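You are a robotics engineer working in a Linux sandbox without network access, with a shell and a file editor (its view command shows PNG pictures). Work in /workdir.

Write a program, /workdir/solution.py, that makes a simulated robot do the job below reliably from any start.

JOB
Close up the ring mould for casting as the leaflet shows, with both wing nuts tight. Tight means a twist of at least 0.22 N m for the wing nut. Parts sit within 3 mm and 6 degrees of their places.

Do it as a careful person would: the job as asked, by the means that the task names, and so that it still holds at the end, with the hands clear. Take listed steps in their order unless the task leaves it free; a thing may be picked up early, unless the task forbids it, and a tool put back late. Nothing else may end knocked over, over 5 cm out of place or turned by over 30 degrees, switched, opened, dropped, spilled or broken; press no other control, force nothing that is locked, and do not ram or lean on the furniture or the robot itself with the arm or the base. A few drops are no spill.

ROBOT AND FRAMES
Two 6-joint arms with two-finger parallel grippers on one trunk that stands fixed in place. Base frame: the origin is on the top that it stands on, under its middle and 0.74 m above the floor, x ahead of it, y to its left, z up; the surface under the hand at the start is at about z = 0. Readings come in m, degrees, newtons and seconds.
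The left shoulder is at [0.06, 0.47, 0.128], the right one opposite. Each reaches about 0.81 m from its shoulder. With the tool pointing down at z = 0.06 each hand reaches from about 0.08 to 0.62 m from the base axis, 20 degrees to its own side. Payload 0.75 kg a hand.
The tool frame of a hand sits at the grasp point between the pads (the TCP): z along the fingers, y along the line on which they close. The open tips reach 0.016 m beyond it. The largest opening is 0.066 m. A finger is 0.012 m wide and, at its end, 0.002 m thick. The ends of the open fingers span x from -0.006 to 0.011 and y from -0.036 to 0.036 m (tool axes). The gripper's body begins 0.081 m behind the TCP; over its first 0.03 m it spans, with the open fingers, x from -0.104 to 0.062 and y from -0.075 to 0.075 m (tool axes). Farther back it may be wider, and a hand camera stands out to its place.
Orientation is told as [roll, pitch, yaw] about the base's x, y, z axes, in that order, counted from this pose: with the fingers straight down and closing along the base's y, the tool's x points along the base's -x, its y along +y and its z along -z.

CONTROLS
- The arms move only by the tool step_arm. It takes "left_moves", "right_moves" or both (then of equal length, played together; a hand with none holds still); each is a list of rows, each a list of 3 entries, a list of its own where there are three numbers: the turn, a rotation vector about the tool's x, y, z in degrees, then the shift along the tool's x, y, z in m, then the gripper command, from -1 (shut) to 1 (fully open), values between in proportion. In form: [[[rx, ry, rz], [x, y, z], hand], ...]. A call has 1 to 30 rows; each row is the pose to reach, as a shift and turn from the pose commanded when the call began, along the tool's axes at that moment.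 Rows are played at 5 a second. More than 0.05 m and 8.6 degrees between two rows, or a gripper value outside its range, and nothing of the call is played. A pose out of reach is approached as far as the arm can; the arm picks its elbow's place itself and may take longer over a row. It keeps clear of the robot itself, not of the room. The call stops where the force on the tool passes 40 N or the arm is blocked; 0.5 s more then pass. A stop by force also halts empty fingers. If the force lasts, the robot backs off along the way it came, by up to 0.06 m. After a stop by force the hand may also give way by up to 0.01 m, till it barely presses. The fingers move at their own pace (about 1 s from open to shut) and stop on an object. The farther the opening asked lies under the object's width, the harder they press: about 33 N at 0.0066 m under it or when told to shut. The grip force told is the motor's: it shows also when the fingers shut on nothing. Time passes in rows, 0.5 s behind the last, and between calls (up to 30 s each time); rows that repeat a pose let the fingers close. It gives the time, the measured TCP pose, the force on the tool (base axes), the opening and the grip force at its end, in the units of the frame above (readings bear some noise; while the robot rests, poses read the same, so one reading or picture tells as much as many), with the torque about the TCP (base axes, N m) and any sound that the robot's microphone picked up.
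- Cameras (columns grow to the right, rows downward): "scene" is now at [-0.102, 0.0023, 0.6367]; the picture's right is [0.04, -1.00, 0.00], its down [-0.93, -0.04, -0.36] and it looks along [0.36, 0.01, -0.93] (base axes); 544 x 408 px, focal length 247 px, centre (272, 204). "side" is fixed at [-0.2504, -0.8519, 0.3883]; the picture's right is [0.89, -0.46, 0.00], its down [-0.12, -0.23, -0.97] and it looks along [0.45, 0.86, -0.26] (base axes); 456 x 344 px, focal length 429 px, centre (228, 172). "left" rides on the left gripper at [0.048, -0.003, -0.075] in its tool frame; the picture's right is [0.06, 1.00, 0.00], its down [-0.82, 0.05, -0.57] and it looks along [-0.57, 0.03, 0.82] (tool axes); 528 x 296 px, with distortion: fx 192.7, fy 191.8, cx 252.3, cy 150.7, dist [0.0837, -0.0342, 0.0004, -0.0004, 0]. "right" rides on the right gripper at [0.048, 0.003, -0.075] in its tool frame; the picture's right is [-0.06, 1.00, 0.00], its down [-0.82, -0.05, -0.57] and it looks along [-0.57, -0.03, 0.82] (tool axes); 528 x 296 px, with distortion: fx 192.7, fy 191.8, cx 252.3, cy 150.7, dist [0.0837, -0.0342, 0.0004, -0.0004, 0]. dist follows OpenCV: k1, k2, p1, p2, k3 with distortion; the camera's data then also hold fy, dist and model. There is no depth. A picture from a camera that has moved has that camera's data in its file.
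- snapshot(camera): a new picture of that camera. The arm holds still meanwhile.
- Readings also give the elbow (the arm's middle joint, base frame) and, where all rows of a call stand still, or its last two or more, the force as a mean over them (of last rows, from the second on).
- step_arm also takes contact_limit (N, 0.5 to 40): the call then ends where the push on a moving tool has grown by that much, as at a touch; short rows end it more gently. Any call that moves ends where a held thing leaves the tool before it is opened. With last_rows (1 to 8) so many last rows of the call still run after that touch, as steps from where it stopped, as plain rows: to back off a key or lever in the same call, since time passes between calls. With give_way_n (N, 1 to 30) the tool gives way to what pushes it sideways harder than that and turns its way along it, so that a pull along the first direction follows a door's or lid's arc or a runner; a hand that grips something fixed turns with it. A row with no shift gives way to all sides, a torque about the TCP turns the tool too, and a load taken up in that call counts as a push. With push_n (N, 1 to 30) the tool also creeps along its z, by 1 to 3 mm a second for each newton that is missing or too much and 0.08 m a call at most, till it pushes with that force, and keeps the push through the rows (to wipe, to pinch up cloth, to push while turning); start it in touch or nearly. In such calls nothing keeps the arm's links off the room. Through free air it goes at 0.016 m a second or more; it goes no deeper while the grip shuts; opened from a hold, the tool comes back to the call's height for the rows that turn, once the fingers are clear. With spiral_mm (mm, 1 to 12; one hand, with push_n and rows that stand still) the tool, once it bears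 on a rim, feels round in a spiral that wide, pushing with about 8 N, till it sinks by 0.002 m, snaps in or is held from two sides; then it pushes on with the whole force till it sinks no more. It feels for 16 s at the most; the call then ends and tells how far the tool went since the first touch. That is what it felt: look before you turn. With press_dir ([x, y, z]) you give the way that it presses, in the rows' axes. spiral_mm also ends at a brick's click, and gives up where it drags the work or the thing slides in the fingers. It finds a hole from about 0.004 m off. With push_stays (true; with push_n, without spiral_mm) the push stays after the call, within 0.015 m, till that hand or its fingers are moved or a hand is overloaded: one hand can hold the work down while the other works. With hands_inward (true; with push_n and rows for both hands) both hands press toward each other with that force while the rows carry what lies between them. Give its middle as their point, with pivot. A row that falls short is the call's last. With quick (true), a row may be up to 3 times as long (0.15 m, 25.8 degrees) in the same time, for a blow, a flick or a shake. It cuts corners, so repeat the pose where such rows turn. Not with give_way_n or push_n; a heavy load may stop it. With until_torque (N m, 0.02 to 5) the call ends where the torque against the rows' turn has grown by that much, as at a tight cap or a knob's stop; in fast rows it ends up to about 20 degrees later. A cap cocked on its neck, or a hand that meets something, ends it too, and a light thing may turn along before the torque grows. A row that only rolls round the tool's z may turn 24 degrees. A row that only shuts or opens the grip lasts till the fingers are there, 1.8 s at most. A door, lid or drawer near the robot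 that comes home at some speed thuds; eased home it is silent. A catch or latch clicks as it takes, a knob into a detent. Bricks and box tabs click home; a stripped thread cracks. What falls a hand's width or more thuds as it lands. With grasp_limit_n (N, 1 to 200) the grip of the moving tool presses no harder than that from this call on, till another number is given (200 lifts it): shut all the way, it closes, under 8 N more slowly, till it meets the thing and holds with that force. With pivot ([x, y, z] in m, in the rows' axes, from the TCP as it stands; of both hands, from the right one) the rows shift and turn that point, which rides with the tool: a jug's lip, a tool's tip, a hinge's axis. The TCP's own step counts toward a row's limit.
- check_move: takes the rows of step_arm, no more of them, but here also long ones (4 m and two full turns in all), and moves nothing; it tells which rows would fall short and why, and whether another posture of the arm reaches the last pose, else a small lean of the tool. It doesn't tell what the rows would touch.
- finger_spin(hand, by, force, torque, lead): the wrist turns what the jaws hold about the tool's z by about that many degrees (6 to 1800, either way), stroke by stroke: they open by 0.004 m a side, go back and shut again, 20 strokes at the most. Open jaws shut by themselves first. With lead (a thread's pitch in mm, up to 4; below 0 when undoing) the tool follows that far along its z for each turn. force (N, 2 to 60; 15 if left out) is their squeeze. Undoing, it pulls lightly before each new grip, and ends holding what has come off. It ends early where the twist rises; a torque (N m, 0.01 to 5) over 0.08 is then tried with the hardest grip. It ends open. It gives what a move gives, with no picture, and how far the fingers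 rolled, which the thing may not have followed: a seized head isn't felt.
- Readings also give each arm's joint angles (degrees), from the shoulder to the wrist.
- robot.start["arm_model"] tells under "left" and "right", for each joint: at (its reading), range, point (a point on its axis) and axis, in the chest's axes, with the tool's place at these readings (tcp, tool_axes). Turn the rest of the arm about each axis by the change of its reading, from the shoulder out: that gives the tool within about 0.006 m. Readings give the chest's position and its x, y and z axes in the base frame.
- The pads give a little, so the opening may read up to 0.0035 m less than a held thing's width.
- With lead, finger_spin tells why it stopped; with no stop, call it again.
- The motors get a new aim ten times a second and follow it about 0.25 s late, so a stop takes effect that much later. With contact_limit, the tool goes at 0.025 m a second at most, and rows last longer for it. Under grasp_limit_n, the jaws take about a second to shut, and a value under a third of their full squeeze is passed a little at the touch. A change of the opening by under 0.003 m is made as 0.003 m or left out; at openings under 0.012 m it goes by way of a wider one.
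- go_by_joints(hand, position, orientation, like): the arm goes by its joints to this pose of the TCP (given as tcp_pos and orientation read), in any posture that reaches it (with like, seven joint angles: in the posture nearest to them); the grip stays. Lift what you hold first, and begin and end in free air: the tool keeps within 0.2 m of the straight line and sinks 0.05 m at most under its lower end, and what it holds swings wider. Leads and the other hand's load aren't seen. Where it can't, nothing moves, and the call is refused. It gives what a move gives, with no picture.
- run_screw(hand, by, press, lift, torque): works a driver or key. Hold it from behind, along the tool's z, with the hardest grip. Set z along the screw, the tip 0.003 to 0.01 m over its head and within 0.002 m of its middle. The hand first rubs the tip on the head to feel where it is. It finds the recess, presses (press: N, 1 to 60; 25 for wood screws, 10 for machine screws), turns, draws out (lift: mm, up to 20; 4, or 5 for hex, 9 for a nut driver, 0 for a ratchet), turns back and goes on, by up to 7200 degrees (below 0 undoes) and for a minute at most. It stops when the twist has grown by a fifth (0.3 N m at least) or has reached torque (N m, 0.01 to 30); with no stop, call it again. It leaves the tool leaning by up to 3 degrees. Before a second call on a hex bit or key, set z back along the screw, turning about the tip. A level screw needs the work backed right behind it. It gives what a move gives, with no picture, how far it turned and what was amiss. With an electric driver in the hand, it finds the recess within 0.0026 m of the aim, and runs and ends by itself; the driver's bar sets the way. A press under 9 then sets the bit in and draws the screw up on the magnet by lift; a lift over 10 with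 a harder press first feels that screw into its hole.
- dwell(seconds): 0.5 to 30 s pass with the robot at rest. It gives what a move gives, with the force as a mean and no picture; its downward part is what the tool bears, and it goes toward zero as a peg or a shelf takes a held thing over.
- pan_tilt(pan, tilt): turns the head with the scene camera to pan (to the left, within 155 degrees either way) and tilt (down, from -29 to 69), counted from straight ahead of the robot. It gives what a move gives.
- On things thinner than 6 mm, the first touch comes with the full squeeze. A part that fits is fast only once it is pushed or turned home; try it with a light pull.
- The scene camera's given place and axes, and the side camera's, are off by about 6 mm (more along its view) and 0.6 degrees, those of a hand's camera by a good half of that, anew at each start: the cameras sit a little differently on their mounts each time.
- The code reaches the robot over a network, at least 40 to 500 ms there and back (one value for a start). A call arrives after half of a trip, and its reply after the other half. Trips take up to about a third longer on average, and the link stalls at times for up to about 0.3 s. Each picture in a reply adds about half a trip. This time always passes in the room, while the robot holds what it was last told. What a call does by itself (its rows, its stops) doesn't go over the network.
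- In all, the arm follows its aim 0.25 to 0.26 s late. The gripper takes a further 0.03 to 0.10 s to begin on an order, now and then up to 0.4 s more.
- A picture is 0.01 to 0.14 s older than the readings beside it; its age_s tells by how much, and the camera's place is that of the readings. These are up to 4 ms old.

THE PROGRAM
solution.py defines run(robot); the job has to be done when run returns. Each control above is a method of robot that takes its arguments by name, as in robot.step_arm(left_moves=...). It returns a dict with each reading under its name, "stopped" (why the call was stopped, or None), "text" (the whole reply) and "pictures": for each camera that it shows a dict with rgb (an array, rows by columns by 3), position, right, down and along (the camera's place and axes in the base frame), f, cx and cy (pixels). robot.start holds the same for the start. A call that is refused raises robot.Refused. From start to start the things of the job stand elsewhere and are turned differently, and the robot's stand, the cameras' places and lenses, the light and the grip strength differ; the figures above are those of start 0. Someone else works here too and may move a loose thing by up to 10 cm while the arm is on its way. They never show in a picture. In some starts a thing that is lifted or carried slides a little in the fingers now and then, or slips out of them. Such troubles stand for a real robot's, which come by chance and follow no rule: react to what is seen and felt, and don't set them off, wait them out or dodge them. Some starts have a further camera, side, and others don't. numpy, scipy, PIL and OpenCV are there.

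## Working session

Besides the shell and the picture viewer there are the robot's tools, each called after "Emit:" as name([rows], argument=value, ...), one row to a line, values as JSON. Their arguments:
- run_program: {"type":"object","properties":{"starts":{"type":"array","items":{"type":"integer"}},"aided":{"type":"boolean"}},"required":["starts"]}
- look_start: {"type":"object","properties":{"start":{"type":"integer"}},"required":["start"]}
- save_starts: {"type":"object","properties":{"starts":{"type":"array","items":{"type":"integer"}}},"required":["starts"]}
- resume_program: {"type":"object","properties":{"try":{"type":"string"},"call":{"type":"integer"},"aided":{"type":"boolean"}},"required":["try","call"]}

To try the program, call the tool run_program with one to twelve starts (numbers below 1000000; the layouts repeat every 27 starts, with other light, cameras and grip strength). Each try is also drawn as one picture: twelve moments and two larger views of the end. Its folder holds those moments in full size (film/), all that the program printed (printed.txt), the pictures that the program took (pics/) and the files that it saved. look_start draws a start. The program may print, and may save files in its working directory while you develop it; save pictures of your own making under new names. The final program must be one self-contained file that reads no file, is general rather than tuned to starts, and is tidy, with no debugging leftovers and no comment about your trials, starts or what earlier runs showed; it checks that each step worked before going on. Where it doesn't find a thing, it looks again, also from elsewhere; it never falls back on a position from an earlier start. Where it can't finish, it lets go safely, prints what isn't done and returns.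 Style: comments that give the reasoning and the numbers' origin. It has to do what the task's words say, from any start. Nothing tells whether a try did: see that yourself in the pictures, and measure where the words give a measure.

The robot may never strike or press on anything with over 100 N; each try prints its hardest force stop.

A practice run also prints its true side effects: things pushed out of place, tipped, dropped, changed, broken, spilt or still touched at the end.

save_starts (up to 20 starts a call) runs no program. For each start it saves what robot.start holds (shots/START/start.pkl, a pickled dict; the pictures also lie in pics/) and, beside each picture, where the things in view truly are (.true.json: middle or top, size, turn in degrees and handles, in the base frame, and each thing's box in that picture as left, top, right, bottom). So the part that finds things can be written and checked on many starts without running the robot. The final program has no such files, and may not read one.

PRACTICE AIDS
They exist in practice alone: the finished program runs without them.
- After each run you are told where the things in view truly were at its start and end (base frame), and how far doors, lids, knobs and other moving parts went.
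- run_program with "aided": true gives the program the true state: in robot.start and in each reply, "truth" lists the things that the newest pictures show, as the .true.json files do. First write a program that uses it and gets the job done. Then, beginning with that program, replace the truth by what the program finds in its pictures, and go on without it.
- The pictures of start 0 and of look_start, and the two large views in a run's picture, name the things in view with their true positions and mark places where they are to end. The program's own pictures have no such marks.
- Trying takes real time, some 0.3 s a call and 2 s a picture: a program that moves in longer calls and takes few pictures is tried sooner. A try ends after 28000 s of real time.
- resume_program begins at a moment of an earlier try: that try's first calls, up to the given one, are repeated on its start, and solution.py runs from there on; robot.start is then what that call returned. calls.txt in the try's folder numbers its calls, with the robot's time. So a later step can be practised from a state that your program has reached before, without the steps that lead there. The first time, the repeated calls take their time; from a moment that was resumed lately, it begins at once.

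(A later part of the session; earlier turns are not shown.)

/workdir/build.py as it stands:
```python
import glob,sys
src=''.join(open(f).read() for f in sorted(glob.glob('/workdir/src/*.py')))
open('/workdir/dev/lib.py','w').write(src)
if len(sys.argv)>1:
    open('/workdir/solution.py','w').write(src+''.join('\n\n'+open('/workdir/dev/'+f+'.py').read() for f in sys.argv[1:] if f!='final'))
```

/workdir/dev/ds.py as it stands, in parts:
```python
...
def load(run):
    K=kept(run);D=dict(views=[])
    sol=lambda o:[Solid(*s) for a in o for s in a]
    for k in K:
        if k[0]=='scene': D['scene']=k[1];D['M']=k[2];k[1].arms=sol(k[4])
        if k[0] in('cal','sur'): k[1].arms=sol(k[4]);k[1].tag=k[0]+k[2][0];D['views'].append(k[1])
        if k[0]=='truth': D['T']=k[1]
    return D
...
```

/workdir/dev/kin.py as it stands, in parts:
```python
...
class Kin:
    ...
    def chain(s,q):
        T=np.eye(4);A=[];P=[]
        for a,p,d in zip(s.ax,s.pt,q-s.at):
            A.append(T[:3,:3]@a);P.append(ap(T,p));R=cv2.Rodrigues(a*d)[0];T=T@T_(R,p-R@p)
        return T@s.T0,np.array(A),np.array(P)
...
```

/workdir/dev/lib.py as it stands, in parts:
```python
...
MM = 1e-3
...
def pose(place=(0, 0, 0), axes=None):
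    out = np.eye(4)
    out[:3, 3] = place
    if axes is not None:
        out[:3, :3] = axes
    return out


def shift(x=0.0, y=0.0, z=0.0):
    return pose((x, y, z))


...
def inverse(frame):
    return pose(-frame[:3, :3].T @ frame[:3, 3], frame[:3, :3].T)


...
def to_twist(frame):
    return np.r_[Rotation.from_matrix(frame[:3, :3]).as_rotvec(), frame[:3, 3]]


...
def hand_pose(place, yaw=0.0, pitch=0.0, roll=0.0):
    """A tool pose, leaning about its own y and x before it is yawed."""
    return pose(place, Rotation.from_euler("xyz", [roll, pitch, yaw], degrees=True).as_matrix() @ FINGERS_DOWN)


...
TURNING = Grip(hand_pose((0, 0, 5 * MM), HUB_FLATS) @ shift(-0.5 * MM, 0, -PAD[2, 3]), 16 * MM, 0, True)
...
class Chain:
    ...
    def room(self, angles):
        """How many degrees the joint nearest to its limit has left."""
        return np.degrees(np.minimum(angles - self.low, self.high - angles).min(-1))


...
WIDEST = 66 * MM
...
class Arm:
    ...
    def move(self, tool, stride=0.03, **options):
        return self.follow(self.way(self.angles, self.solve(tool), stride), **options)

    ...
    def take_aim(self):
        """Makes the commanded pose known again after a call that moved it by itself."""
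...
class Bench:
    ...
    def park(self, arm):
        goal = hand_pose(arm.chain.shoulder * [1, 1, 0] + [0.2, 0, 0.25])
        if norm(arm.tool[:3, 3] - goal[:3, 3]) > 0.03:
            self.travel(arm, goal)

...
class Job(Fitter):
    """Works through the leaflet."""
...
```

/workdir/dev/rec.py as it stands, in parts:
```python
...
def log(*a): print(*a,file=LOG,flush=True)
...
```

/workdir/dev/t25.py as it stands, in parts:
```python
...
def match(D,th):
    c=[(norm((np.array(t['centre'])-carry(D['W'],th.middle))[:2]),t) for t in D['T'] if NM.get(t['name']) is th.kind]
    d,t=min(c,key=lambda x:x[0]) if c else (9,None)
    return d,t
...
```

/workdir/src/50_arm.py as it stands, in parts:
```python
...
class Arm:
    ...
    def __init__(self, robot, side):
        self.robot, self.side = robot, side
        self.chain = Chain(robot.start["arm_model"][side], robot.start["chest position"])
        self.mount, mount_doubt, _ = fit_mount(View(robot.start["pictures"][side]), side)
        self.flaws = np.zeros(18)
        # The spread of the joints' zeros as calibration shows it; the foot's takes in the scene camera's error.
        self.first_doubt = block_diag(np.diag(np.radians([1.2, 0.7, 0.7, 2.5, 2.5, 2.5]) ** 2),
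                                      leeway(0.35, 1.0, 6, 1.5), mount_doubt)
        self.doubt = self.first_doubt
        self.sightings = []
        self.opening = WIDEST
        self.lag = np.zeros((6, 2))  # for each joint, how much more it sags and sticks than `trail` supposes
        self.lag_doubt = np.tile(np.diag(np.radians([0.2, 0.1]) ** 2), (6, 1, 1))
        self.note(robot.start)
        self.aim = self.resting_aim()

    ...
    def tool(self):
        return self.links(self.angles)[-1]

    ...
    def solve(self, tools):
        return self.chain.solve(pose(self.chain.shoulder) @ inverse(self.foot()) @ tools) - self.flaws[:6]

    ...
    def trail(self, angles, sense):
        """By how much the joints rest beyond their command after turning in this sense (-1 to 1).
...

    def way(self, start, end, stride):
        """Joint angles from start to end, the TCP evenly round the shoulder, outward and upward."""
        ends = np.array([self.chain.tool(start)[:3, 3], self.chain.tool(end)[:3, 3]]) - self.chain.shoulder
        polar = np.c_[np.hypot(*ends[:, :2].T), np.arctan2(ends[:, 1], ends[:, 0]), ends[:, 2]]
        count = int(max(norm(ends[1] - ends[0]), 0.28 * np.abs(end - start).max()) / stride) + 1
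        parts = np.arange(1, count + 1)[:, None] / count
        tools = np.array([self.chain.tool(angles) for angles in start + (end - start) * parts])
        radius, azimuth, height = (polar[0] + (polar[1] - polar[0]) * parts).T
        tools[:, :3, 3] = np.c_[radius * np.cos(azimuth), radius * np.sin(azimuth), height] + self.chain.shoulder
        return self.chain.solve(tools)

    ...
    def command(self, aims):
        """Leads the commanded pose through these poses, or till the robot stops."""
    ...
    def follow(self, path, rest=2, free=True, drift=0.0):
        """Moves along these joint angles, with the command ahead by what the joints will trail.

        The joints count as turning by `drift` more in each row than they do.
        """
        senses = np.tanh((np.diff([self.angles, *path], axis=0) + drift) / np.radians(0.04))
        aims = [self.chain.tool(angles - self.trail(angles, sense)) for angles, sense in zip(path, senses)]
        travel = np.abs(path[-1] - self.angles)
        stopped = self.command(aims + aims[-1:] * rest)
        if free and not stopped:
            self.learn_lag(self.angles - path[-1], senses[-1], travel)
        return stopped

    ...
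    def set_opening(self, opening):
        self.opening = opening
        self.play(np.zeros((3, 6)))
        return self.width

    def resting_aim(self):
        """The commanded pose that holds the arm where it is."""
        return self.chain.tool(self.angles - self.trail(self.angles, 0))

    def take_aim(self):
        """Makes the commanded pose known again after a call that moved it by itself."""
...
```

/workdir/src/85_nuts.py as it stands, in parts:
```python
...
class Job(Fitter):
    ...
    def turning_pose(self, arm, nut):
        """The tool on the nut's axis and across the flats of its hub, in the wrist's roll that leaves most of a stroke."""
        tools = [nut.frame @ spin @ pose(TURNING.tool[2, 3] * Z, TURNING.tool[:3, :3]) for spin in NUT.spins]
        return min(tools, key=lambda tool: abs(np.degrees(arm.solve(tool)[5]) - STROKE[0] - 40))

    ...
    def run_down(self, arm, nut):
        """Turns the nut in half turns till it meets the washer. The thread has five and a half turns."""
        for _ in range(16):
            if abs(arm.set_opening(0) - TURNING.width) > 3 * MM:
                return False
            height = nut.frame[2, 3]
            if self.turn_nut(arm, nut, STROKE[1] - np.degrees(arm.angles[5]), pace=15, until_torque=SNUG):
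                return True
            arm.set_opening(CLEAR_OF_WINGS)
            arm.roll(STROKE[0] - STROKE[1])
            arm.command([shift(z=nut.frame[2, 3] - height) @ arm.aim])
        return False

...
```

View /workdir/runs/027_start9/film.png

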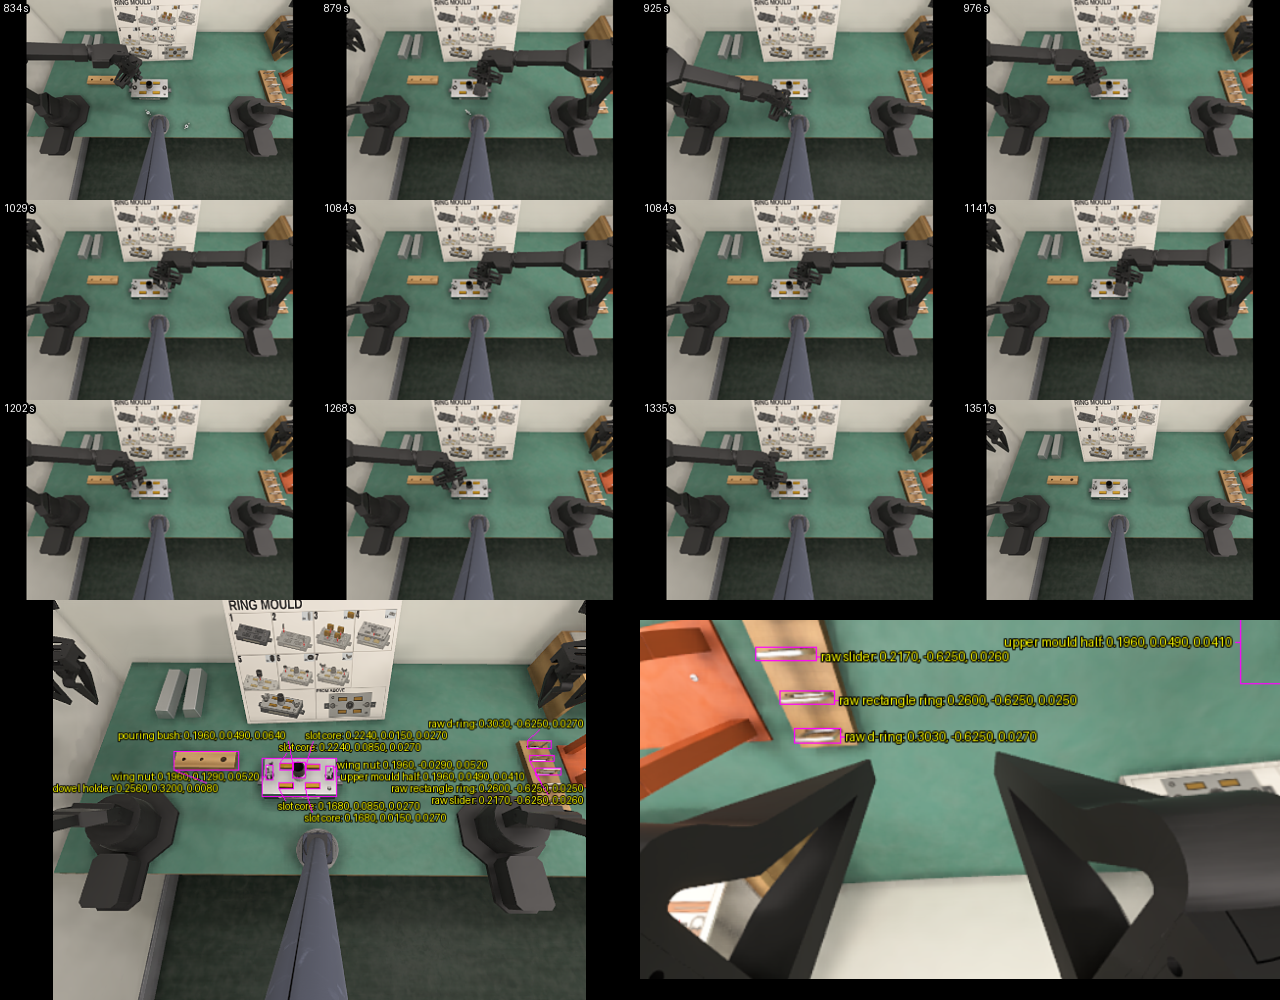

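```bash
cd /workdir; python3 - <<'E'
p='/workdir/src/50_arm.py';s=open(p).read()
s=s.replace('''    def resting_aim(self):
        """The commanded pose that holds the arm where it is."""
        return self.chain.tool(self.angles - self.trail(self.angles, 0))

''','')
s=s.replace('''    def way(self, start''','''    def aim_for(self, angles, sense=0):
        """The commanded pose that leaves the joints at these angles after turning in this sense."""
        return self.chain.tool(angles - self.trail(angles, sense))

    def way(self, start''')
s=s.replace("self.resting_aim()","self.aim_for(self.angles)")
s=s.replace("aims = [self.chain.tool(angles - self.trail(angles, sense)) for","aims = [self.aim_for(angles, sense) for")
open(p,'w').write(s)
p='/workdir/src/85_nuts.py';s=open(p).read()
s=s.replace('''            if abs(arm.set_opening(0) - TURNING.width) > 3 * MM:
                return False
            height = nut.frame[2, 3]
''','''            # The strokes shake the joints loose from their friction, so the command allows for the sag alone.
            arm.command([arm.aim_for(arm.solve(self.turning_pose(arm, nut)))])
            if abs(arm.set_opening(0) - TURNING.width) > 3 * MM:
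                return False
''')
s=s.replace('''            arm.command([shift(z=nut.frame[2, 3] - height) @ arm.aim])
''','')
s=s.replace("pose(TURNING.tool[2, 3] * Z, TURNING.tool[:3, :3])","pose((TURNING.tool[2, 3] + 0.5 * MM) * Z, TURNING.tool[:3, :3])")
open(p,'w').write(s)
E
grep -n "resting_aim" src/*; python3 build.py rec hooks m1
```

```text
(no output)
```

Emit:
run_program(starts=[1,4,7,11,20,16], aided=true)

```text
start 1: the program ran to its end; ended at 984 s after 556 calls; force stops 0; side effects: none; picture: runs/028_start1/film.png
truly, at the start (base frame, m): dowel pin middle [0.11, 0.278, 0.016], turned 148.0 degrees; slot core middle [0.336, 0.17, 0.015], turned -22.0 degrees; slot core middle [0.152, 0.241, 0.015], turned 127.0 degrees; slot core middle [0.065, 0.24, 0.015], turned -68.0 degrees; slot core middle [0.089, 0.178, 0.015], turned 112.0 degrees; upper mould half middle [0.261, -0.293, 0.017], turned 41.0 degrees; pouring bush middle [0.333, 0.277, 0.02], turned 166.0 degrees; thick washer middle [0.046, -0.122, 0.003], turned -30.0 degrees; thick washer middle [0.039, 0.074, 0.003], turned -135.0 degrees; wing nut middle [0.1, 0.001, 0.011], turned 96.0 degrees; wing nut middle [0.211, -0.149, 0.011], turned -166.0 degrees; mould leaflet middle [0.492, 0.058, 0.133], turned -92.0 degrees; aluminium ingot middle [0.496, 0.42, 0.016], turned -2.0 degrees; aluminium ingot middle [0.501, 0.345, 0.016], turned 3.0 degrees; dowel holder middle [0.256, 0.27, 0.008], turned -90.0 degrees
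truly, at the end (base frame, m): dowel pin middle [0.233, 0.079, 0.028], turned 178.0 degrees; dowel pin middle [0.159, -0.079, 0.028], turned -127.0 degrees; slot core middle [0.224, -0.035, 0.027], turned 90.0 degrees; slot core middle [0.168, -0.035, 0.027], turned 90.0 degrees; slot core middle [0.168, 0.035, 0.027], turned -90.0 degrees; slot core middle [0.224, 0.035, 0.027], turned 90.0 degrees; upper mould half middle [0.195, -0.001, 0.041], turned 90.0 degrees; pouring bush middle [0.196, 0.0, 0.064], turned -44.0 degrees; thick washer middle [0.195, -0.079, 0.038], turned 46.0 degrees; thick washer middle [0.196, 0.079, 0.038], turned -121.0 degrees; wing nut middle [0.196, 0.079, 0.052], turned 8.0 degrees; wing nut middle [0.196, -0.079, 0.052], turned -37.0 degrees; raw rectangle ring middle [0.26, -0.675, 0.025], turned -90.0 degrees; raw d-ring middle [0.303, -0.675, 0.027], turned -90.0 degrees; raw slider middle [0.217, -0.675, 0.026], turned -90.0 degrees; dowel holder middle [0.256, 0.27, 0.008], turned -90.0 degrees
The mould is closed and both wing nuts are tight.

start 4: the program ran to its end; ended at 773 s after 488 calls; force stops 0; side effects: none; picture: runs/028_start4/film.png
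truly, at the start (base frame, m): dowel pin middle [0.232, 0.015, 0.016], turned 140.0 degrees; dowel pin middle [0.302, 0.312, 0.016], turned 30.0 degrees; slot core middle [-0.037, 0.126, 0.015], turned -153.0 degrees; slot core middle [0.133, 0.136, 0.015], turned 39.0 degrees; slot core middle [0.036, 0.309, 0.015], turned 158.0 degrees; slot core middle [0.215, 0.106, 0.015], turned -14.0 degrees; upper mould half middle [0.244, -0.332, 0.017], turned -69.0 degrees; pouring bush middle [0.246, 0.135, 0.016], turned 12.0 degrees; thick washer middle [0.23, 0.051, 0.003], turned -95.0 degrees; thick washer middle [0.049, -0.062, 0.003], turned 104.0 degrees; wing nut middle [-0.001, -0.148, 0.011], turned -176.0 degrees; wing nut middle [0.003, -0.318, 0.011], turned -2.0 degrees; mould leaflet middle [0.45, 0.018, 0.133], turned -89.0 degrees; dowel holder middle [0.224, 0.259, 0.008], turned -84.0 degrees; aluminium ingot middle [0.451, 0.295, 0.016], turned 3.0 degrees; aluminium ingot middle [0.446, 0.37, 0.016], turned -2.0 degrees
truly, at the end (base frame, m): dowel pin middle [0.109, -0.129, 0.028], turned -174.0 degrees; dowel pin middle [0.183, 0.029, 0.028], turned 31.0 degrees; slot core middle [0.118, -0.085, 0.027], turned -90.0 degrees; slot core middle [0.174, -0.015, 0.027], turned 90.0 degrees; slot core middle [0.118, -0.015, 0.027], turned -90.0 degrees; slot core middle [0.174, -0.085, 0.027], turned 90.0 degrees; upper mould half middle [0.146, -0.05, 0.041], turned -90.0 degrees; pouring bush middle [0.146, -0.049, 0.064], turned -72.0 degrees; thick washer middle [0.146, 0.03, 0.039], turned -154.0 degrees; thick washer middle [0.147, -0.128, 0.039], turned 44.0 degrees; wing nut middle [0.146, -0.129, 0.058], turned -173.0 degrees; wing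 nut middle [0.003, -0.318, 0.011], turned -2.0 degrees; aluminium ingot middle [0.446, 0.37, 0.016], turned -2.0 degrees; dowel holder middle [0.224, 0.259, 0.008], turned -84.0 degrees; raw d-ring middle [0.253, -0.725, 0.027], turned -90.0 degrees; raw rectangle ring middle [0.21, -0.725, 0.025], turned -90.0 degrees
Stopped: the fingers missed the wing nut.
Not done: 1 x wing nut not fitted, 2 x wing nut not tight.

start 7: the program ran to its end; ended at 1361 s after 747 calls; force stops 0; side effects: none; picture: runs/028_start7/film.png
truly, at the start (base frame, m): dowel pin middle [0.069, -0.026, 0.005], turned -89.0 degrees; slot core middle [0.246, 0.021, 0.015], turned 167.0 degrees; slot core middle [0.244, -0.036, 0.015], turned -153.0 degrees; slot core middle [0.137, 0.324, 0.015], turned 109.0 degrees; slot core middle [0.068, 0.244, 0.015], turned 30.0 degrees; upper mould half middle [0.223, -0.269, 0.017], turned 109.0 degrees; pouring bush middle [0.266, 0.174, 0.021], turned -103.0 degrees; thick washer middle [0.115, 0.099, 0.003], turned -121.0 degrees; thick washer middle [0.306, 0.042, 0.003], turned 172.0 degrees; wing nut middle [-0.016, -0.168, 0.011], turned -74.0 degrees; wing nut middle [0.013, -0.24, 0.011], turned 108.0 degrees; mould leaflet middle [0.465, -0.085, 0.133], turned -94.0 degrees; dowel holder middle [0.218, 0.217, 0.008], turned -79.0 degrees; aluminium ingot middle [0.451, 0.295, 0.016], turned 3.0 degrees; aluminium ingot middle [0.446, 0.37, 0.016], turned -2.0 degrees
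truly, at the end (base frame, m): dowel pin middle [0.109, -0.129, 0.028], turned -107.0 degrees; dowel pin middle [0.183, 0.029, 0.028], turned 30.0 degrees; slot core middle [0.174, -0.085, 0.027], turned 90.0 degrees; slot core middle [0.118, -0.085, 0.027], turned 90.0 degrees; slot core middle [0.118, -0.015, 0.027], turned 90.0 degrees; slot core middle [0.174, -0.015, 0.027], turned 90.0 degrees; upper mould half middle [0.147, -0.05, 0.041], turned 90.0 degrees; pouring bush middle [0.147, -0.05, 0.064], turned 47.0 degrees; thick washer middle [0.146, 0.029, 0.038], turned -172.0 degrees; wing nut middle [0.146, 0.029, 0.052], turned 158.0 degrees; wing nut middle [0.146, -0.129, 0.052], turned -25.0 degrees; aluminium ingot middle [0.446, 0.37, 0.016], turned -2.0 degrees; raw d-ring middle [0.253, -0.725, 0.027], turned -90.0 degrees; raw rectangle ring middle [0.21, -0.725, 0.025], turned -90.0 degrees; aluminium ingot middle [0.451, 0.295, 0.016], turned 3.0 degrees; dowel holder middle [0.218, 0.217, 0.008], turned -79.0 degrees
The mould is closed and both wing nuts are tight.

start 11: the program ran to its end; ended at 953 s after 582 calls; force stops 0; side effects: none; picture: runs/028_start11/film.png
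truly, at the start (base frame, m): dowel pin middle [0.315, 0.132, 0.016], turned 122.0 degrees; dowel pin middle [0.059, 0.207, 0.016], turned -98.0 degrees; slot core middle [0.125, 0.305, 0.015], turned 26.0 degrees; slot core middle [0.321, 0.03, 0.015], turned 32.0 degrees; slot core middle [-0.01, 0.249, 0.015], turned -149.0 degrees; slot core middle [0.079, -0.078, 0.015], turned 146.0 degrees; upper mould half middle [0.283, -0.296, 0.017], turned 164.0 degrees; pouring bush middle [0.331, -0.044, 0.02], turned -30.0 degrees; thick washer middle [0.078, 0.037, 0.003], turned 122.0 degrees; thick washer middle [0.299, -0.101, 0.003], turned 79.0 degrees; wing nut middle [0.066, -0.185, 0.011], turned 0.0 degrees; wing nut middle [0.098, -0.251, 0.011], turned 165.0 degrees; mould leaflet middle [0.495, 0.094, 0.133], turned -83.0 degrees; dowel holder middle [0.256, 0.32, 0.008], turned -90.0 degrees; aluminium ingot middle [0.501, 0.395, 0.016], turned 3.0 degrees
truly, at the end (base frame, m): dowel pin middle [0.159, -0.029, 0.028], turned 92.0 degrees; dowel pin middle [0.233, 0.129, 0.028], turned -23.0 degrees; slot core middle [0.168, 0.015, 0.027], turned 90.0 degrees; slot core middle [0.224, 0.015, 0.027], turned -90.0 degrees; slot core middle [0.224, 0.085, 0.027], turned -90.0 degrees; slot core middle [0.168, 0.085, 0.027], turned 90.0 degrees; upper mould half middle [0.197, 0.05, 0.041], turned 90.0 degrees; pouring bush middle [0.197, 0.05, 0.064], turned 180.0 degrees; thick washer middle [0.196, 0.129, 0.038], turned 77.0 degrees; thick washer middle [0.196, -0.03, 0.038], turned 78.0 degrees; wing nut middle [0.196, 0.129, 0.051], turned -171.0 degrees; wing nut middle [0.196, -0.029, 0.051], turned -33.0 degrees; raw rectangle ring middle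 [0.26, -0.625, 0.025], turned -90.0 degrees; raw d-ring middle [0.303, -0.625, 0.027], turned -90.0 degrees; raw slider middle [0.217, -0.625, 0.026], turned -90.0 degrees; dowel holder middle [0.256, 0.32, 0.008], turned -90.0 degrees
The mould is closed and both wing nuts are tight.

start 20: the program ran to its end; ended at 1418 s after 690 calls; force stops 0; side effects: none; picture: runs/028_start20/film.png
truly, at the start (base frame, m): dowel pin middle [0.159, 0.163, 0.016], turned 60.0 degrees; dowel pin middle [0.019, 0.143, 0.016], turned 13.0 degrees; slot core middle [0.122, 0.071, 0.015], turned -56.0 degrees; slot core middle [0.317, -0.002, 0.015], turned -143.0 degrees; slot core middle [0.118, 0.177, 0.015], turned 39.0 degrees; slot core middle [0.316, 0.152, 0.015], turned 99.0 degrees; upper mould half middle [0.239, -0.359, 0.017], turned 102.0 degrees; pouring bush middle [0.085, 0.288, 0.016], turned 67.0 degrees; thick washer middle [0.136, -0.125, 0.003], turned 142.0 degrees; thick washer middle [0.105, -0.229, 0.003], turned -112.0 degrees; wing nut middle [0.095, -0.005, 0.011], turned -17.0 degrees; wing nut middle [0.079, -0.15, 0.011], turned 110.0 degrees; mould leaflet middle [0.489, -0.047, 0.133], turned -90.0 degrees; dowel holder middle [0.174, 0.301, 0.008], turned -114.0 degrees
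truly, at the end (base frame, m): dowel pin middle [0.159, -0.079, 0.028], turned -120.0 degrees; dowel pin middle [0.233, 0.079, 0.028], turned 86.0 degrees; slot core middle [0.224, 0.035, 0.027], turned -90.0 degrees; slot core middle [0.224, -0.035, 0.027], turned -90.0 degrees; slot core middle [0.168, -0.035, 0.027], turned 90.0 degrees; slot core middle [0.168, 0.035, 0.027], turned 90.0 degrees; upper mould half middle [0.196, 0.001, 0.041], turned 90.0 degrees; pouring bush middle [0.196, 0.001, 0.064], turned 90.0 degrees; thick washer middle [0.196, 0.08, 0.038], turned 6.0 degrees; thick washer middle [0.196, -0.079, 0.038], turned -21.0 degrees; wing nut middle [0.196, 0.079, 0.052], turned -173.0 degrees; wing nut middle [0.196, -0.079, 0.052], turned -27.0 degrees; dowel holder middle [0.174, 0.301, 0.008], turned -114.0 degrees; raw rectangle ring middle [0.26, -0.675, 0.025], turned -90.0 degrees; raw d-ring middle [0.303, -0.675, 0.027], turned -90.0 degrees; raw slider middle [0.217, -0.675, 0.026], turned -90.0 degrees
The mould is closed and both wing nuts are tight.

start 16: the program ran to its end; ended at 1101 s after 626 calls; force stops 0; side effects: none; picture: runs/028_start16/film.png
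truly, at the start (base frame, m): dowel pin middle [0.197, 0.297, 0.016], turned 87.0 degrees; dowel pin middle [0.047, 0.095, 0.016], turned -13.0 degrees; slot core middle [0.333, 0.252, 0.015], turned -1.0 degrees; slot core middle [-0.002, 0.167, 0.015], turned 28.0 degrees; slot core middle [0.045, 0.264, 0.015], turned -33.0 degrees; slot core middle [0.348, 0.031, 0.015], turned -131.0 degrees; upper mould half middle [0.214, -0.262, 0.017], turned 115.0 degrees; pouring bush middle [0.338, -0.051, 0.02], turned -23.0 degrees; thick washer middle [0.338, 0.164, 0.003], turned 75.0 degrees; thick washer middle [0.098, 0.034, 0.003], turned -65.0 degrees; wing nut middle [0.333, -0.153, 0.011], turned 80.0 degrees; wing nut middle [0.278, -0.1, 0.011], turned -66.0 degrees; mould leaflet middle [0.513, -0.114, 0.133], turned -94.0 degrees; dowel holder middle [0.256, 0.27, 0.008], turned -90.0 degrees; aluminium ingot middle [0.501, 0.345, 0.016], turned 3.0 degrees; aluminium ingot middle [0.496, 0.42, 0.016], turned -2.0 degrees
truly, at the end (base frame, m): dowel pin middle [0.233, 0.079, 0.028], turned -79.0 degrees; dowel pin middle [0.159, -0.079, 0.028], turned 93.0 degrees; slot core middle [0.168, -0.035, 0.027], turned 90.0 degrees; slot core middle [0.224, 0.035, 0.027], turned 90.0 degrees; slot core middle [0.168, 0.035, 0.027], turned 90.0 degrees; slot core middle [0.224, -0.035, 0.027], turned -90.0 degrees; upper mould half middle [0.195, 0.0, 0.041], turned 90.0 degrees; pouring bush middle [0.195, -0.001, 0.064], turned 7.0 degrees; thick washer middle [0.197, 0.078, 0.038], turned -90.0 degrees; thick washer middle [0.196, -0.079, 0.038], turned 83.0 degrees; wing nut middle [0.196, -0.079, 0.052], turned -25.0 degrees; wing nut middle [0.196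, 0.079, 0.052], turned 158.0 degrees; raw rectangle ring middle [0.26, -0.675, 0.025], turned -90.0 degrees; raw d-ring middle [0.303, -0.675, 0.027], turned -90.0 degrees; raw slider middle [0.217, -0.675, 0.026], turned -90.0 degrees; dowel holder middle [0.256, 0.27, 0.008], turned -90.0 degrees
The mould is closed and both wing nuts are tight.
```

```bash
cd /workdir; cat > dev/sum.sh <<'E'
#!/bin/bash
for d in runs/$1_*; do echo "== $d"; grep -E "HITCH|BLOCKED|STOPOVER|NO THREAD|REFUSED|SOUND|Traceback|Error|END|STOPPED" $d/log.txt | grep -v "torque grew" | cut -c1-${2:-170}; done
E
chmod +x dev/sum.sh; dev/sum.sh 028
```

```text
== runs/028_start1
PLAN wing nut left -15.2 lean 15 cost 4.0 open 55 nut(100,2)1.05 -> [ 80. 120.   0.] STOPOVER 27.7s call 360
END t 984.2 calls 556 real 1217 cpu 83 MB 282
== runs/028_start11
PLAN wing nut right -10.0 lean 0 cost 0.0 open 30 nut(65,-185)0.76 -> [320. -20.   0.] STOPOVER 2.6s call 381
END t 953.4 calls 582 real 1169 cpu 60 MB 325
== runs/028_start16
STOPPED step_arm stopped in row 7 (left hand): the held thing left the tool; the commanded pose is now the measured one
HITCH in check_hold : the slot core slipped out of the fingers t 282.8 call 148
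HITCH in find_again : the slot core isn't where it was t 377.6 call 213
PLAN slot core left -16.5 lean 48 cost 4.7 open 52 coreL(366,44)0.94 -> [ 80. 120.   0.] STOPOVER 36.4s call 215
STOPPED step_arm stopped in row 6 (right hand): the held thing left the tool; the commanded pose is now the measured one
HITCH in check_hold : the upper half slipped out of the fingers t 529.8 call 285
END t 1100.7 calls 626 real 1354 cpu 102 MB 313
== runs/028_start20
  REACH BLOCKED [-0.09  0.   -0.44 -3.78 -1.78  2.54] [-11.8   1.6  19.1]
HITCH in pick : the fingers missed the pouring bush t 518.5 call 257
  REACH BLOCKED [-0.46 -0.07 -0.53 -4.95 -1.48  2.73] [-12.1   2.1  20. ]
HITCH in pick : the fingers missed the pouring bush t 549.6 call 270
  REACH BLOCKED [-0.14 -0.04 -0.54 -3.69 -1.05  2.28] [-10.   -0.1  18.6]
HITCH in pick : the fingers missed the pouring bush t 578.1 call 282
  REACH BLOCKED [-0.49  0.03 -0.29 -3.11 -1.44  2.4 ] [-10.4   2.7  21.9]
HITCH in pick : the fingers missed the pouring bush t 605.1 call 294
  REACH BLOCKED [  2.62   2.54   0.96 -25.92   0.98  23.31] [-1.1 -0.5  2.9]
HITCH in pick : the fingers missed the pouring bush t 627.6 call 304
  REACH BLOCKED [  2.19   2.13   0.78 -31.24   2.84  19.67] [-1.9 -0.6  2.3]
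HITCH in pick : the fingers missed the pouring bush t 649.6 call 315
  REACH BLOCKED [-0.16 -0.08 -0.83 -4.25 -1.46  2.32] [-10.9   0.7  17.6]
HITCH in pick : the fingers missed the pouring bush t 676.4 call 328
  REACH BLOCKED [-0.57 -0.06 -0.47 -4.29 -0.73  2.56] [-10.4   1.2  16.5]
HITCH in pick : the fingers missed the pouring bush t 707.3 call 341
  REACH BLOCKED [-0.18 -0.19 -0.35 -3.49 -0.73  2.27] [-7.9  1.1 17.6]
HITCH in pick : the fingers missed the pouring bush t 736.2 call 353
  BLOCKED [-0.08 -0.2  14.59] [-3.   3.4  4.5]
  BLOCKED [ 0.02  1.36 11.33] [-0.3  0.2  8.5]
  BLOCKED [ 0.22  1.86 12.6 ] [2.8 6.9 0.4]
END t 1417.5 calls 690 real 1586 cpu 69 MB 283
== runs/028_start4
  REACH BLOCKED [-0.08 -0.13 -0.19 -0.93 -0.   31.14] [-1.4  0.6  3. ]
HITCH in pick : the fingers missed the wing nut t 588.6 call 368
  REACH BLOCKED [-0.06 -0.14 -0.19 -0.04  0.49 32.17] [-0.2 -0.3  2.6]
HITCH in pick : the fingers missed the wing nut t 607.2 call 380
  REACH BLOCKED [-0.07  0.05  0.27  0.13 -0.7  33.7 ] [-0.4  0.2  2.4]
HITCH in pick : the fingers missed the wing nut t 625.1 call 392
  REACH BLOCKED [-0.39  0.13 -0.64 -0.21 -0.44 32.91] [-0.3  0.8  4.2]
HITCH in pick : the fingers missed the wing nut t 642.8 call 404
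  REACH BLOCKED [-0.55 -0.05  0.79 -2.24 -3.35 37.9 ] [-0.7  0.3  3.9]
HITCH in pick : the fingers missed the wing nut t 659.3 call 415
  REACH BLOCKED [-0.35 -0.21 -0.47 -0.97 -4.54 42.42] [-1.1  2.7  2.2]
HITCH in pick : the fingers missed the wing nut t 675.3 call 426
  REACH BLOCKED [-0.29 -0.15 -0.66  1.15  0.07 31.91] [-0.5  0.5  2.8]
HITCH in pick : the fingers missed the wing nut t 693.0 call 438
  REACH BLOCKED [-0.11  0.18  0.15 -0.39  0.28 31.83] [-1.6  0.7  2.2]
HITCH in pick : the fingers missed the wing nut t 710.8 call 450
  REACH BLOCKED [-0.15 -0.1   0.13  0.11  0.2  34.21] [-0.8 -0.4  2.5]
HITCH in pick : the fingers missed the wing nut t 727.2 call 461
  REACH BLOCKED [-0.    0.07 -0.35 -0.51 -1.56 37.21] [-1.3 -0.4  3.5]
HITCH in pick : the fingers missed the wing nut t 743.8 call 472
  REACH BLOCKED [-0.12 -0.03 -0.19 -1.26 -0.7  33.77] [-0.5  1.2  2.8]
HITCH in pick : the fingers missed the wing nut t 761.9 call 484
END t 773.0 calls 488 real 799 cpu 57 MB 285
== runs/028_start7
PLAN dowel pin right -24.4 lean 70 cost 4.7 open 24 pinL(67,-26)0.71 -> [  93.86 -208.      5.  ] STOPOVER 56.4s call 131
  BLOCKED [ 0.96  1.15 11.44] [-0.4 -1.5 10.8]
  BLOCKED [ 0.76  1.19 11.36] [-2.8 -1.5 10.1]
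  BLOCKED [ 0.48  0.7  11.32] [-0.8 -3.1 10.8]
HITCH in find_again : the slot core isn't where it was t 506.3 call 224
  BLOCKED [-0.56  0.13 15.02] [ 0.4 -1.2 10.5]
  BLOCKED [-0.51 -0.98 15.21] [-1.1  2.9  5.4]
  BLOCKED [-0.12 -0.58 15.26] [ 0.7 -2.6 11.5]
  BLOCKED [-0.65  0.15 15.22] [-1.2  2.2  5.3]
  BLOCKED [ 0.23 -1.02 15.11] [-0.4 -3.3 11.1]
  BLOCKED [-0.19 -0.24 15.48] [ 1.8 -2.7 11.4]
HITCH in insert : the pouring bush doesn't go into its seat t 807.4 call 434
END t 1360.7 calls 747 real 1662 cpu 161 MB 380
```

```bash
cd /workdir; grep -n -A60 "CHECKPOINT 35" runs/028_start4/log.txt | grep -E "PLAN|again|REACH|CHECK" | cut -c1-170 | head -30; python3 - <<'E'
import pickle
S,L=pickle.load(open('/workdir/runs/028_start4/log.pkl','rb'))
for i in range(360,370):
    n,k,r=L[i];print(i,n,{a:(len(b) if isinstance(b,list) else b) for a,b in k.items()},r.get('stopped'),r.get('right_tcp_pos'),r.get('right_orientation'),r.get('right_joint angles'))
print(L[367][2]['text'][:1500])
E
grep PLAN runs/028_start4/log.txt | tail -12
```

```text
360 snapshot {'camera': 'right'} None None None None
361 step_arm {'right_moves': 13} None [0.0428, -0.232, 0.0858] [-0.3, 1.7, 80.5] [94.0, -14.2, 0.0, 133.8, 0.1, 62.2, 13.4]
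362 step_arm {'right_moves': 12} None [0.0097, -0.3249, 0.0652] [1.3, 1.3, 154.2] [109.2, -29.9, 0.0, 150.6, -0.1, 61.2, -45.0]
363 snapshot {'camera': 'right'} None None None None
364 step_arm {'right_moves': 5} None [0.0117, -0.3231, 0.0505] [1.5, 1.5, 155.2] [108.4, -27.1, 0.0, 152.1, -0.1, 57.2, -46.8]
365 step_arm {'right_moves': 4} None [0.0118, -0.3234, 0.0503] [1.5, 1.5, 155.2] [108.3, -27.1, 0.0, 152.2, -0.1, 57.1, -46.8]
366 step_arm {'right_moves': 3} None [0.0119, -0.3236, 0.0501] [1.6, 1.6, 155.2] [108.3, -27.1, 0.0, 152.2, -0.1, 57.1, -46.8]
367 step_arm {'right_moves': 4} None [0.0124, -0.322, 0.0741] [1.7, 1.6, 155.2] [107.8, -30.3, 0.0, 148.8, 0.0, 63.8, -47.4]
368 step_arm {'right_moves': 17} None [0.0692, -0.2464, 0.1795] [1.5, -1.6, -135.6] [87.6, -23.4, 0.0, 122.6, -0.1, 83.0, -136.9]
369 go_by_joints {'hand': 'right', 'position': 3, 'orientation': 3, 'like': 7} None [0.0696, -0.2459, 0.1795] [1.5, -1.5, -135.6] [87.5, -23.4, 0.0, 122.6, -0.1, 82.9, -137.0]
t: 588.6
left_tcp_pos: [0.2605, 0.4748, 0.2489]
left_orientation: [3.7, -0.3, -0.1]
left_contact_force: [0.1, -1.2, 0.5]
left_mean force: [0.29, -0.01, 0.08]
left_torque: [0.03, 0.0, -0.02]
left_grip_width: 0.0304
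left_gripper_force: 0.0
left_joint angles: [2.3, -30.1, 0.0, 114.2, -3.7, 95.8, 1.8]
left_elbow: [-0.039, 0.474, 0.4169]
right_tcp_pos: [0.0124, -0.322, 0.0741]
right_orientation: [1.7, 1.6, 155.2]
right_contact_force: [-0.3, 1.0, -3.8]
right_mean force: [-0.1, 0.47, -3.64]
right_torque: [0.18, 0.05, 0.0]
right_grip_width: 0.0302
right_gripper_force: 0.0
right_joint angles: [107.8, -30.3, 0.0, 148.8, 0.0, 63.8, -47.4]
right_elbow: [0.0909, -0.5651, 0.417]
right joints allow a turn about the tool's z of: [220.0, -120.0]
chest position: [-0.0001, -0.0001, 0.128]
chest axes: [[1.0, 0.0, 0.0], [0.0, 1.0, 0.0], [0.0, 0.0, 1.0]]
head pan, tilt: [0.1, 68.7]
PLAN wing nut right -5.4 lean 0 cost 0.0 open 30 nut(-1,-147)0.99 -> [ 146.36 -127.41   48.  ] 0.1s call 334
PLAN wing nut right -6.3 lean 0 cost 0.0 open 30 nut(2,-318)0.75 -> [145.68  29.79  48.  ] 0.0s call 361
PLAN wing nut right -10.2 lean 0 cost 0.0 open 30 nut(2,-318)0.75 -> [145.68  29.79  48.  ] 0.0s call 372
PLAN wing nut right -14.3 lean 0 cost 0.0 open 30 nut(3,-318)0.74 -> [145.68  29.79  48.  ] 0.0s call 384
PLAN wing nut right -18.3 lean 0 cost 0.0 open 30 nut(2,-318)0.77 -> [145.68  29.79  48.  ] 0.1s call 396
PLAN wing nut right -22.3 lean 0 cost 0.0 open 30 nut(3,-318)0.76 -> [145.68  29.79  48.  ] 0.1s call 408
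PLAN wing nut right -26.3 lean 0 cost 0.0 open 30 nut(3,-318)0.76 -> [145.68  29.79  48.  ] 0.0s call 419
PLAN wing nut right -30.3 lean 0 cost 0.0 open 30 nut(3,-318)0.78 -> [145.68  29.79  48.  ] 0.1s call 430
PLAN wing nut right -34.3 lean 0 cost 0.0 open 30 nut(2,-318)0.78 -> [145.68  29.79  48.  ] 0.0s call 442
PLAN wing nut right -38.2 lean 0 cost 0.0 open 30 nut(4,-317)0.75 -> [145.68  29.79  48.  ] 0.0s call 454
PLAN wing nut right -42.3 lean 0 cost 0.0 open 30 nut(2,-318)0.79 -> [145.68  29.79  48.  ] 0.0s call 465
PLAN wing nut right -46.3 lean 0 cost 0.0 open 30 nut(3,-318)0.77 -> [145.68  29.79  48.  ] 0.0s call 476
```

View /workdir/runs/028_start4/film.png

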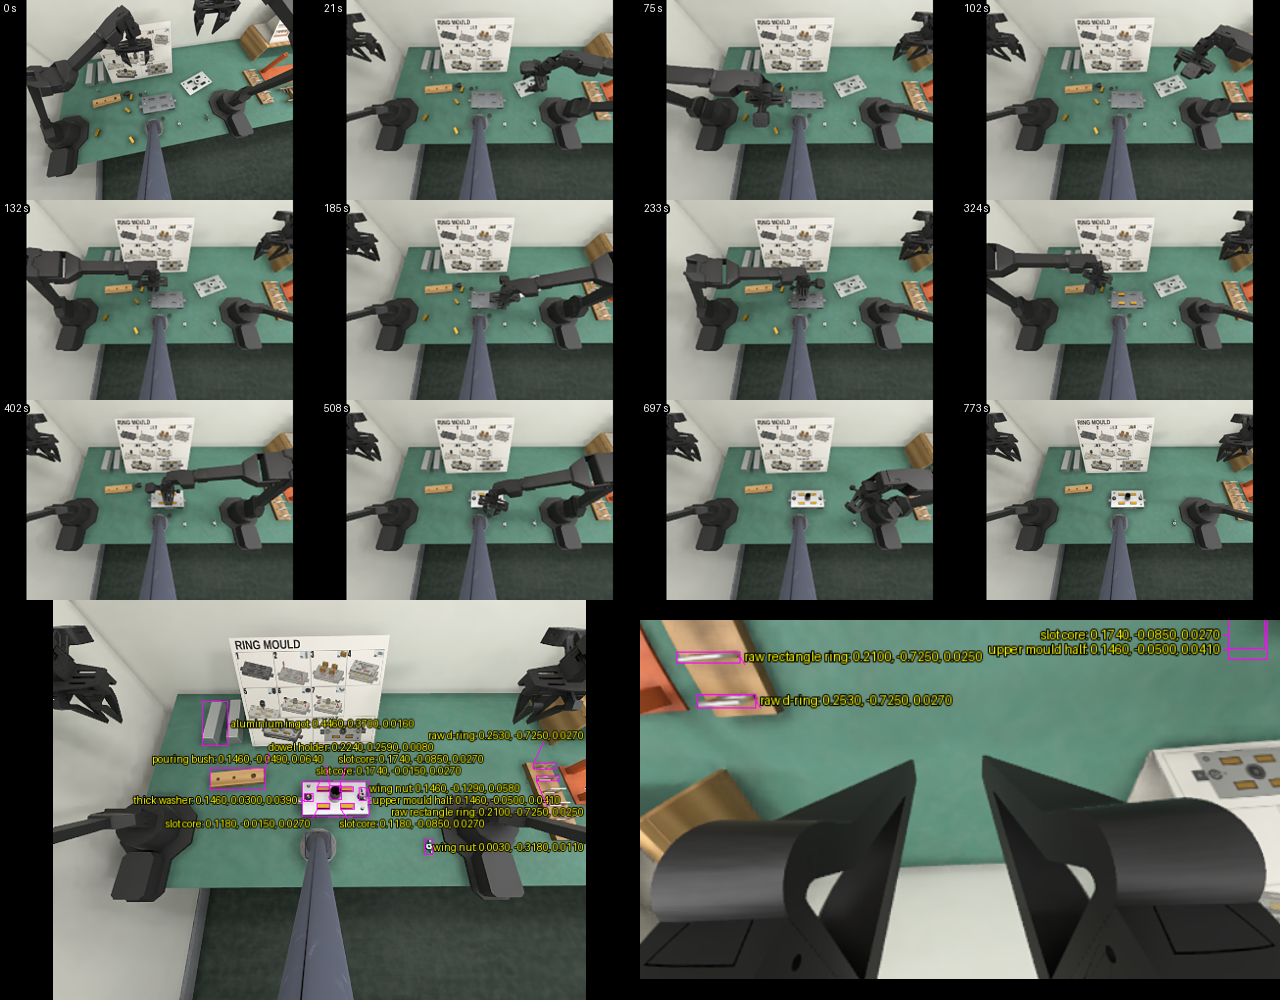

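```bash
cd /workdir; python3 - <<'E'
import pickle,glob,collections,re
S,L=pickle.load(open('/workdir/runs/028_start4/log.pkl','rb'))
for i in (362,364,365):
    n,k,r=L[i];print(i,k['right_moves'][-1],[l for l in r['text'].split('\n') if not re.match('(left|right)_|chest|head|t:',l)],[a for a in r if not re.match('(left|right)_',a)])
C=collections.Counter()
for f in glob.glob('runs/028*/log.pkl'):
    S,L=pickle.load(open(f,'rb'))
    for n,k,r in L:
        if isinstance(r,dict):
            for l in r['text'].split('\n'):
                if not re.match('(left|right)_|chest|head|t:',l): C[n+' '+re.sub(r'-?[\d.]+','#',l)[:260]]+=1
for k,v in C.most_common(): print(v,k)
E
grep -rn "check_move" dev/*.py | head -5
```

```text
362 [[0.10237461614316958, 0.9328549479817587, -73.61229611930199], [0.09611359639173672, 0.01770686811567697, 0.02466650092308867], -0.09090909090909094] ["right joints allow a turn about the tool's z of: [220.0, -130.0]"] ['stopped', 'text', 't', "right joints allow a turn about the tool's z of", 'chest position', 'chest axes', 'head pan, tilt', 'truth']
364 [[-0.3755822941596864, 0.23504471793648293, -1.016207668257031], [0.0016094408509874925, -0.0033477814049940324, 0.017711053905780684], -0.09090909090909094] ["right joints allow a turn about the tool's z of: [90.0, 0.0]"] ['stopped', 'text', 't', "right joints allow a turn about the tool's z of", 'chest position', 'chest axes', 'head pan, tilt', 'truth']
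365 [[0.03197905503336813, -0.16704270651155967, -0.009771577802120516], [0.000217473164348142, -0.0004788748216126293, 0.008722152751140952], -0.09090909090909094] ["right hand out of reach, approached as far as the arm can: row 2 (row 2: the arm would meet the robot's body; short by 0.006 m and 0.0 degrees)", "right joints allow a turn about the tool's z of: [90.0, 0.0]"] ['stopped', 'text', 't', 'right hand out of reach, approached as far as the arm can', "right joints allow a turn about the tool's z of", 'chest position', 'chest axes', 'head pan, tilt', 'truth']
1690 step_arm left joints allow a turn about the tool's z of: [#, #]
1426 step_arm right joints allow a turn about the tool's z of: [#, #]
512 snapshot taken
26 step_arm right hand out of reach, approached as far as the arm can: row # (row #: the arm would meet the robot's body; short by # m and # degrees)
5 step_arm stopped in row # (right hand): the torque grew by the amount asked; the commanded pose is now the measured one
5 step_arm stopped in row # (left hand): the torque grew by the amount asked; the commanded pose is now the measured one
4 step_arm left hand out of reach, approached as far as the arm can: row # (row #: the arm would meet the robot's body; short by # m and # degrees)
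1 step_arm stopped in row # (left hand): the held thing left the tool; the commanded pose is now the measured one
1 step_arm stopped in row # (right hand): the held thing left the tool; the commanded pose is now the measured one
dev/e3.py:5:    return a.robot.check_move(**{a.side+'_moves':[[np.degrees(t[:3]).tolist(),t[3:].tolist(),1]]})
```

```bash
cd /workdir; cat dev/e3.py; cat > dev/n5.py <<'E'
import re
def main(robot):
    job=Job(robot);arm=job.arms[0]
    for a in job.arms:
        a.take_aim();foot=a.chain.shoulder*[1,1,0];out=a.tool[:3,3]*[1,1,0]-foot
        a.move(hand_pose(foot+0.22*out/norm(out)+0.25*Z,np.degrees(np.arctan2(out[1],out[0]))),rest=0);job.park(a)
    foot=arm.chain.shoulder*[1,1,0]
    arm.move(hand_pose(foot+[0,0.27,0.25],90))
    rng=np.random.default_rng(1);out=[]
    for i in range(700):
        post=i%3==2
        az=rng.uniform(-120,10) if post else rng.uniform(40,135);yaw=rng.uniform(-75,255);lean=rng.choice([0,0,-15,15,-25,25,-40,40]);z=rng.choice([.018,.03,.06,.1]);op=rng.choice([.024,.046,.066])
        d=np.array([np.cos(np.radians(az)),np.sin(np.radians(az)),0])
        P=[hand_pose((0 if post else foot)+d*r+z*Z,yaw,lean) for r in (np.arange(.2,.039,-.007) if post else np.arange(.31,.08,-.01))]
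        if arm.chain.room(arm.solve(P[0]))<3: continue
        top=shift(z=.2-z)@P[0];w=arm.way(arm.angles,arm.solve(top),.3);w=w[np.linspace(0,len(w)-1,5).astype(int)]
        rows=[arm.chain.tool(a) for a in w]+P
        T=[to_twist(inverse(arm.aim)@p) for p in rows]
        try: r=robot.check_move(right_moves=[[np.degrees(t[:3]).tolist(),t[3:].tolist(),2*op/WIDEST-1] for t in T])
        except robot.Refused as e: continue
        out.append((post,az,yaw,lean,z,op,np.array(rows),r['text']))
        if i<12: log(r['text'])
    pickle.dump(out,open('cm.pkl','wb'))
E
python3 build.py rec hooks n5
```

```text
def probe(a,tool):
    up=shift(z=0.0)@tool
    q=a.way(a.angles,a.solve(tool),0.03)
    t=to_twist(inverse(a.aim)@a.chain.tool(a.solve(tool)))
    return a.robot.check_move(**{a.side+'_moves':[[np.degrees(t[:3]).tolist(),t[3:].tolist(),1]]})
def main(robot):
    L,R,M=setup(robot)
    keep('M',M)
    for p,yaw,pitch in(([0.02,-0.22,0.12],90,-45),([0.16,-0.12,0.12],140,-45)):
        g=hand_pose(p,yaw,pitch);log(R.chain.room(R.solve(g)))
        if R.chain.room(R.solve(g))>3: R.move(g,rest=3);keep('post',R.look())
    park(R)
    for yaw in(0,-90,-170,45):
        L.move(hand_pose([0.2,0.1,0.13],yaw),rest=3)
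        R.move(hand_pose([0.2,-0.14,0.15],90,-50),rest=3);keep('hand',R.look(),L.links(L.angles))
    park(L);park(R)
    for yaw in(0,90,180,-90):
        R.move(hand_pose([0.0,-0.25,0.06],yaw if yaw!=180 else 170),rest=3)
        for y in(-.16,-.13,-.11,-.09,-.07):
            r=probe(R,hand_pose([0.0,y,0.04],yaw if yaw!=180 else 170));log(yaw,y,{k:v for k,v in r.items() if k!='pictures'})
```

Emit:
run_program(starts=[4])

```text
start 4: the program ran to its end; ended at 95 s after 681 calls; force stops 0; side effects: none; picture: runs/029_start4/film.png
truly, at the start (base frame, m): dowel pin middle [0.232, 0.015, 0.016], turned 140.0 degrees; dowel pin middle [0.302, 0.312, 0.016], turned 30.0 degrees; slot core middle [-0.037, 0.126, 0.015], turned -153.0 degrees; slot core middle [0.133, 0.136, 0.015], turned 39.0 degrees; slot core middle [0.036, 0.309, 0.015], turned 158.0 degrees; slot core middle [0.215, 0.106, 0.015], turned -14.0 degrees; upper mould half middle [0.244, -0.332, 0.017], turned -69.0 degrees; pouring bush middle [0.246, 0.135, 0.016], turned 12.0 degrees; thick washer middle [0.23, 0.051, 0.003], turned -95.0 degrees; thick washer middle [0.049, -0.062, 0.003], turned 104.0 degrees; wing nut middle [-0.001, -0.148, 0.011], turned -176.0 degrees; wing nut middle [0.003, -0.318, 0.011], turned -2.0 degrees; mould leaflet middle [0.45, 0.018, 0.133], turned -89.0 degrees; dowel holder middle [0.224, 0.259, 0.008], turned -84.0 degrees; aluminium ingot middle [0.451, 0.295, 0.016], turned 3.0 degrees; aluminium ingot middle [0.446, 0.37, 0.016], turned -2.0 degrees
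truly, at the end (base frame, m): dowel pin middle [0.232, 0.015, 0.016], turned 140.0 degrees; dowel pin middle [0.302, 0.312, 0.016], turned 30.0 degrees; slot core middle [-0.037, 0.126, 0.015], turned -153.0 degrees; slot core middle [0.133, 0.136, 0.015], turned 39.0 degrees; slot core middle [0.036, 0.309, 0.015], turned 158.0 degrees; slot core middle [0.215, 0.106, 0.015], turned -14.0 degrees; upper mould half middle [0.244, -0.332, 0.017], turned -69.0 degrees; pouring bush middle [0.246, 0.135, 0.016], turned 12.0 degrees; thick washer middle [0.23, 0.051, 0.003], turned -95.0 degrees; thick washer middle [0.049, -0.062, 0.003], turned 104.0 degrees; wing nut middle [-0.001, -0.148, 0.011], turned -176.0 degrees; wing nut middle [0.003, -0.318, 0.011], turned -2.0 degrees; aluminium ingot middle [0.446, 0.37, 0.016], turned -2.0 degrees; dowel holder middle [0.224, 0.259, 0.008], turned -84.0 degrees; aluminium ingot middle [0.451, 0.295, 0.016], turned 3.0 degrees
```

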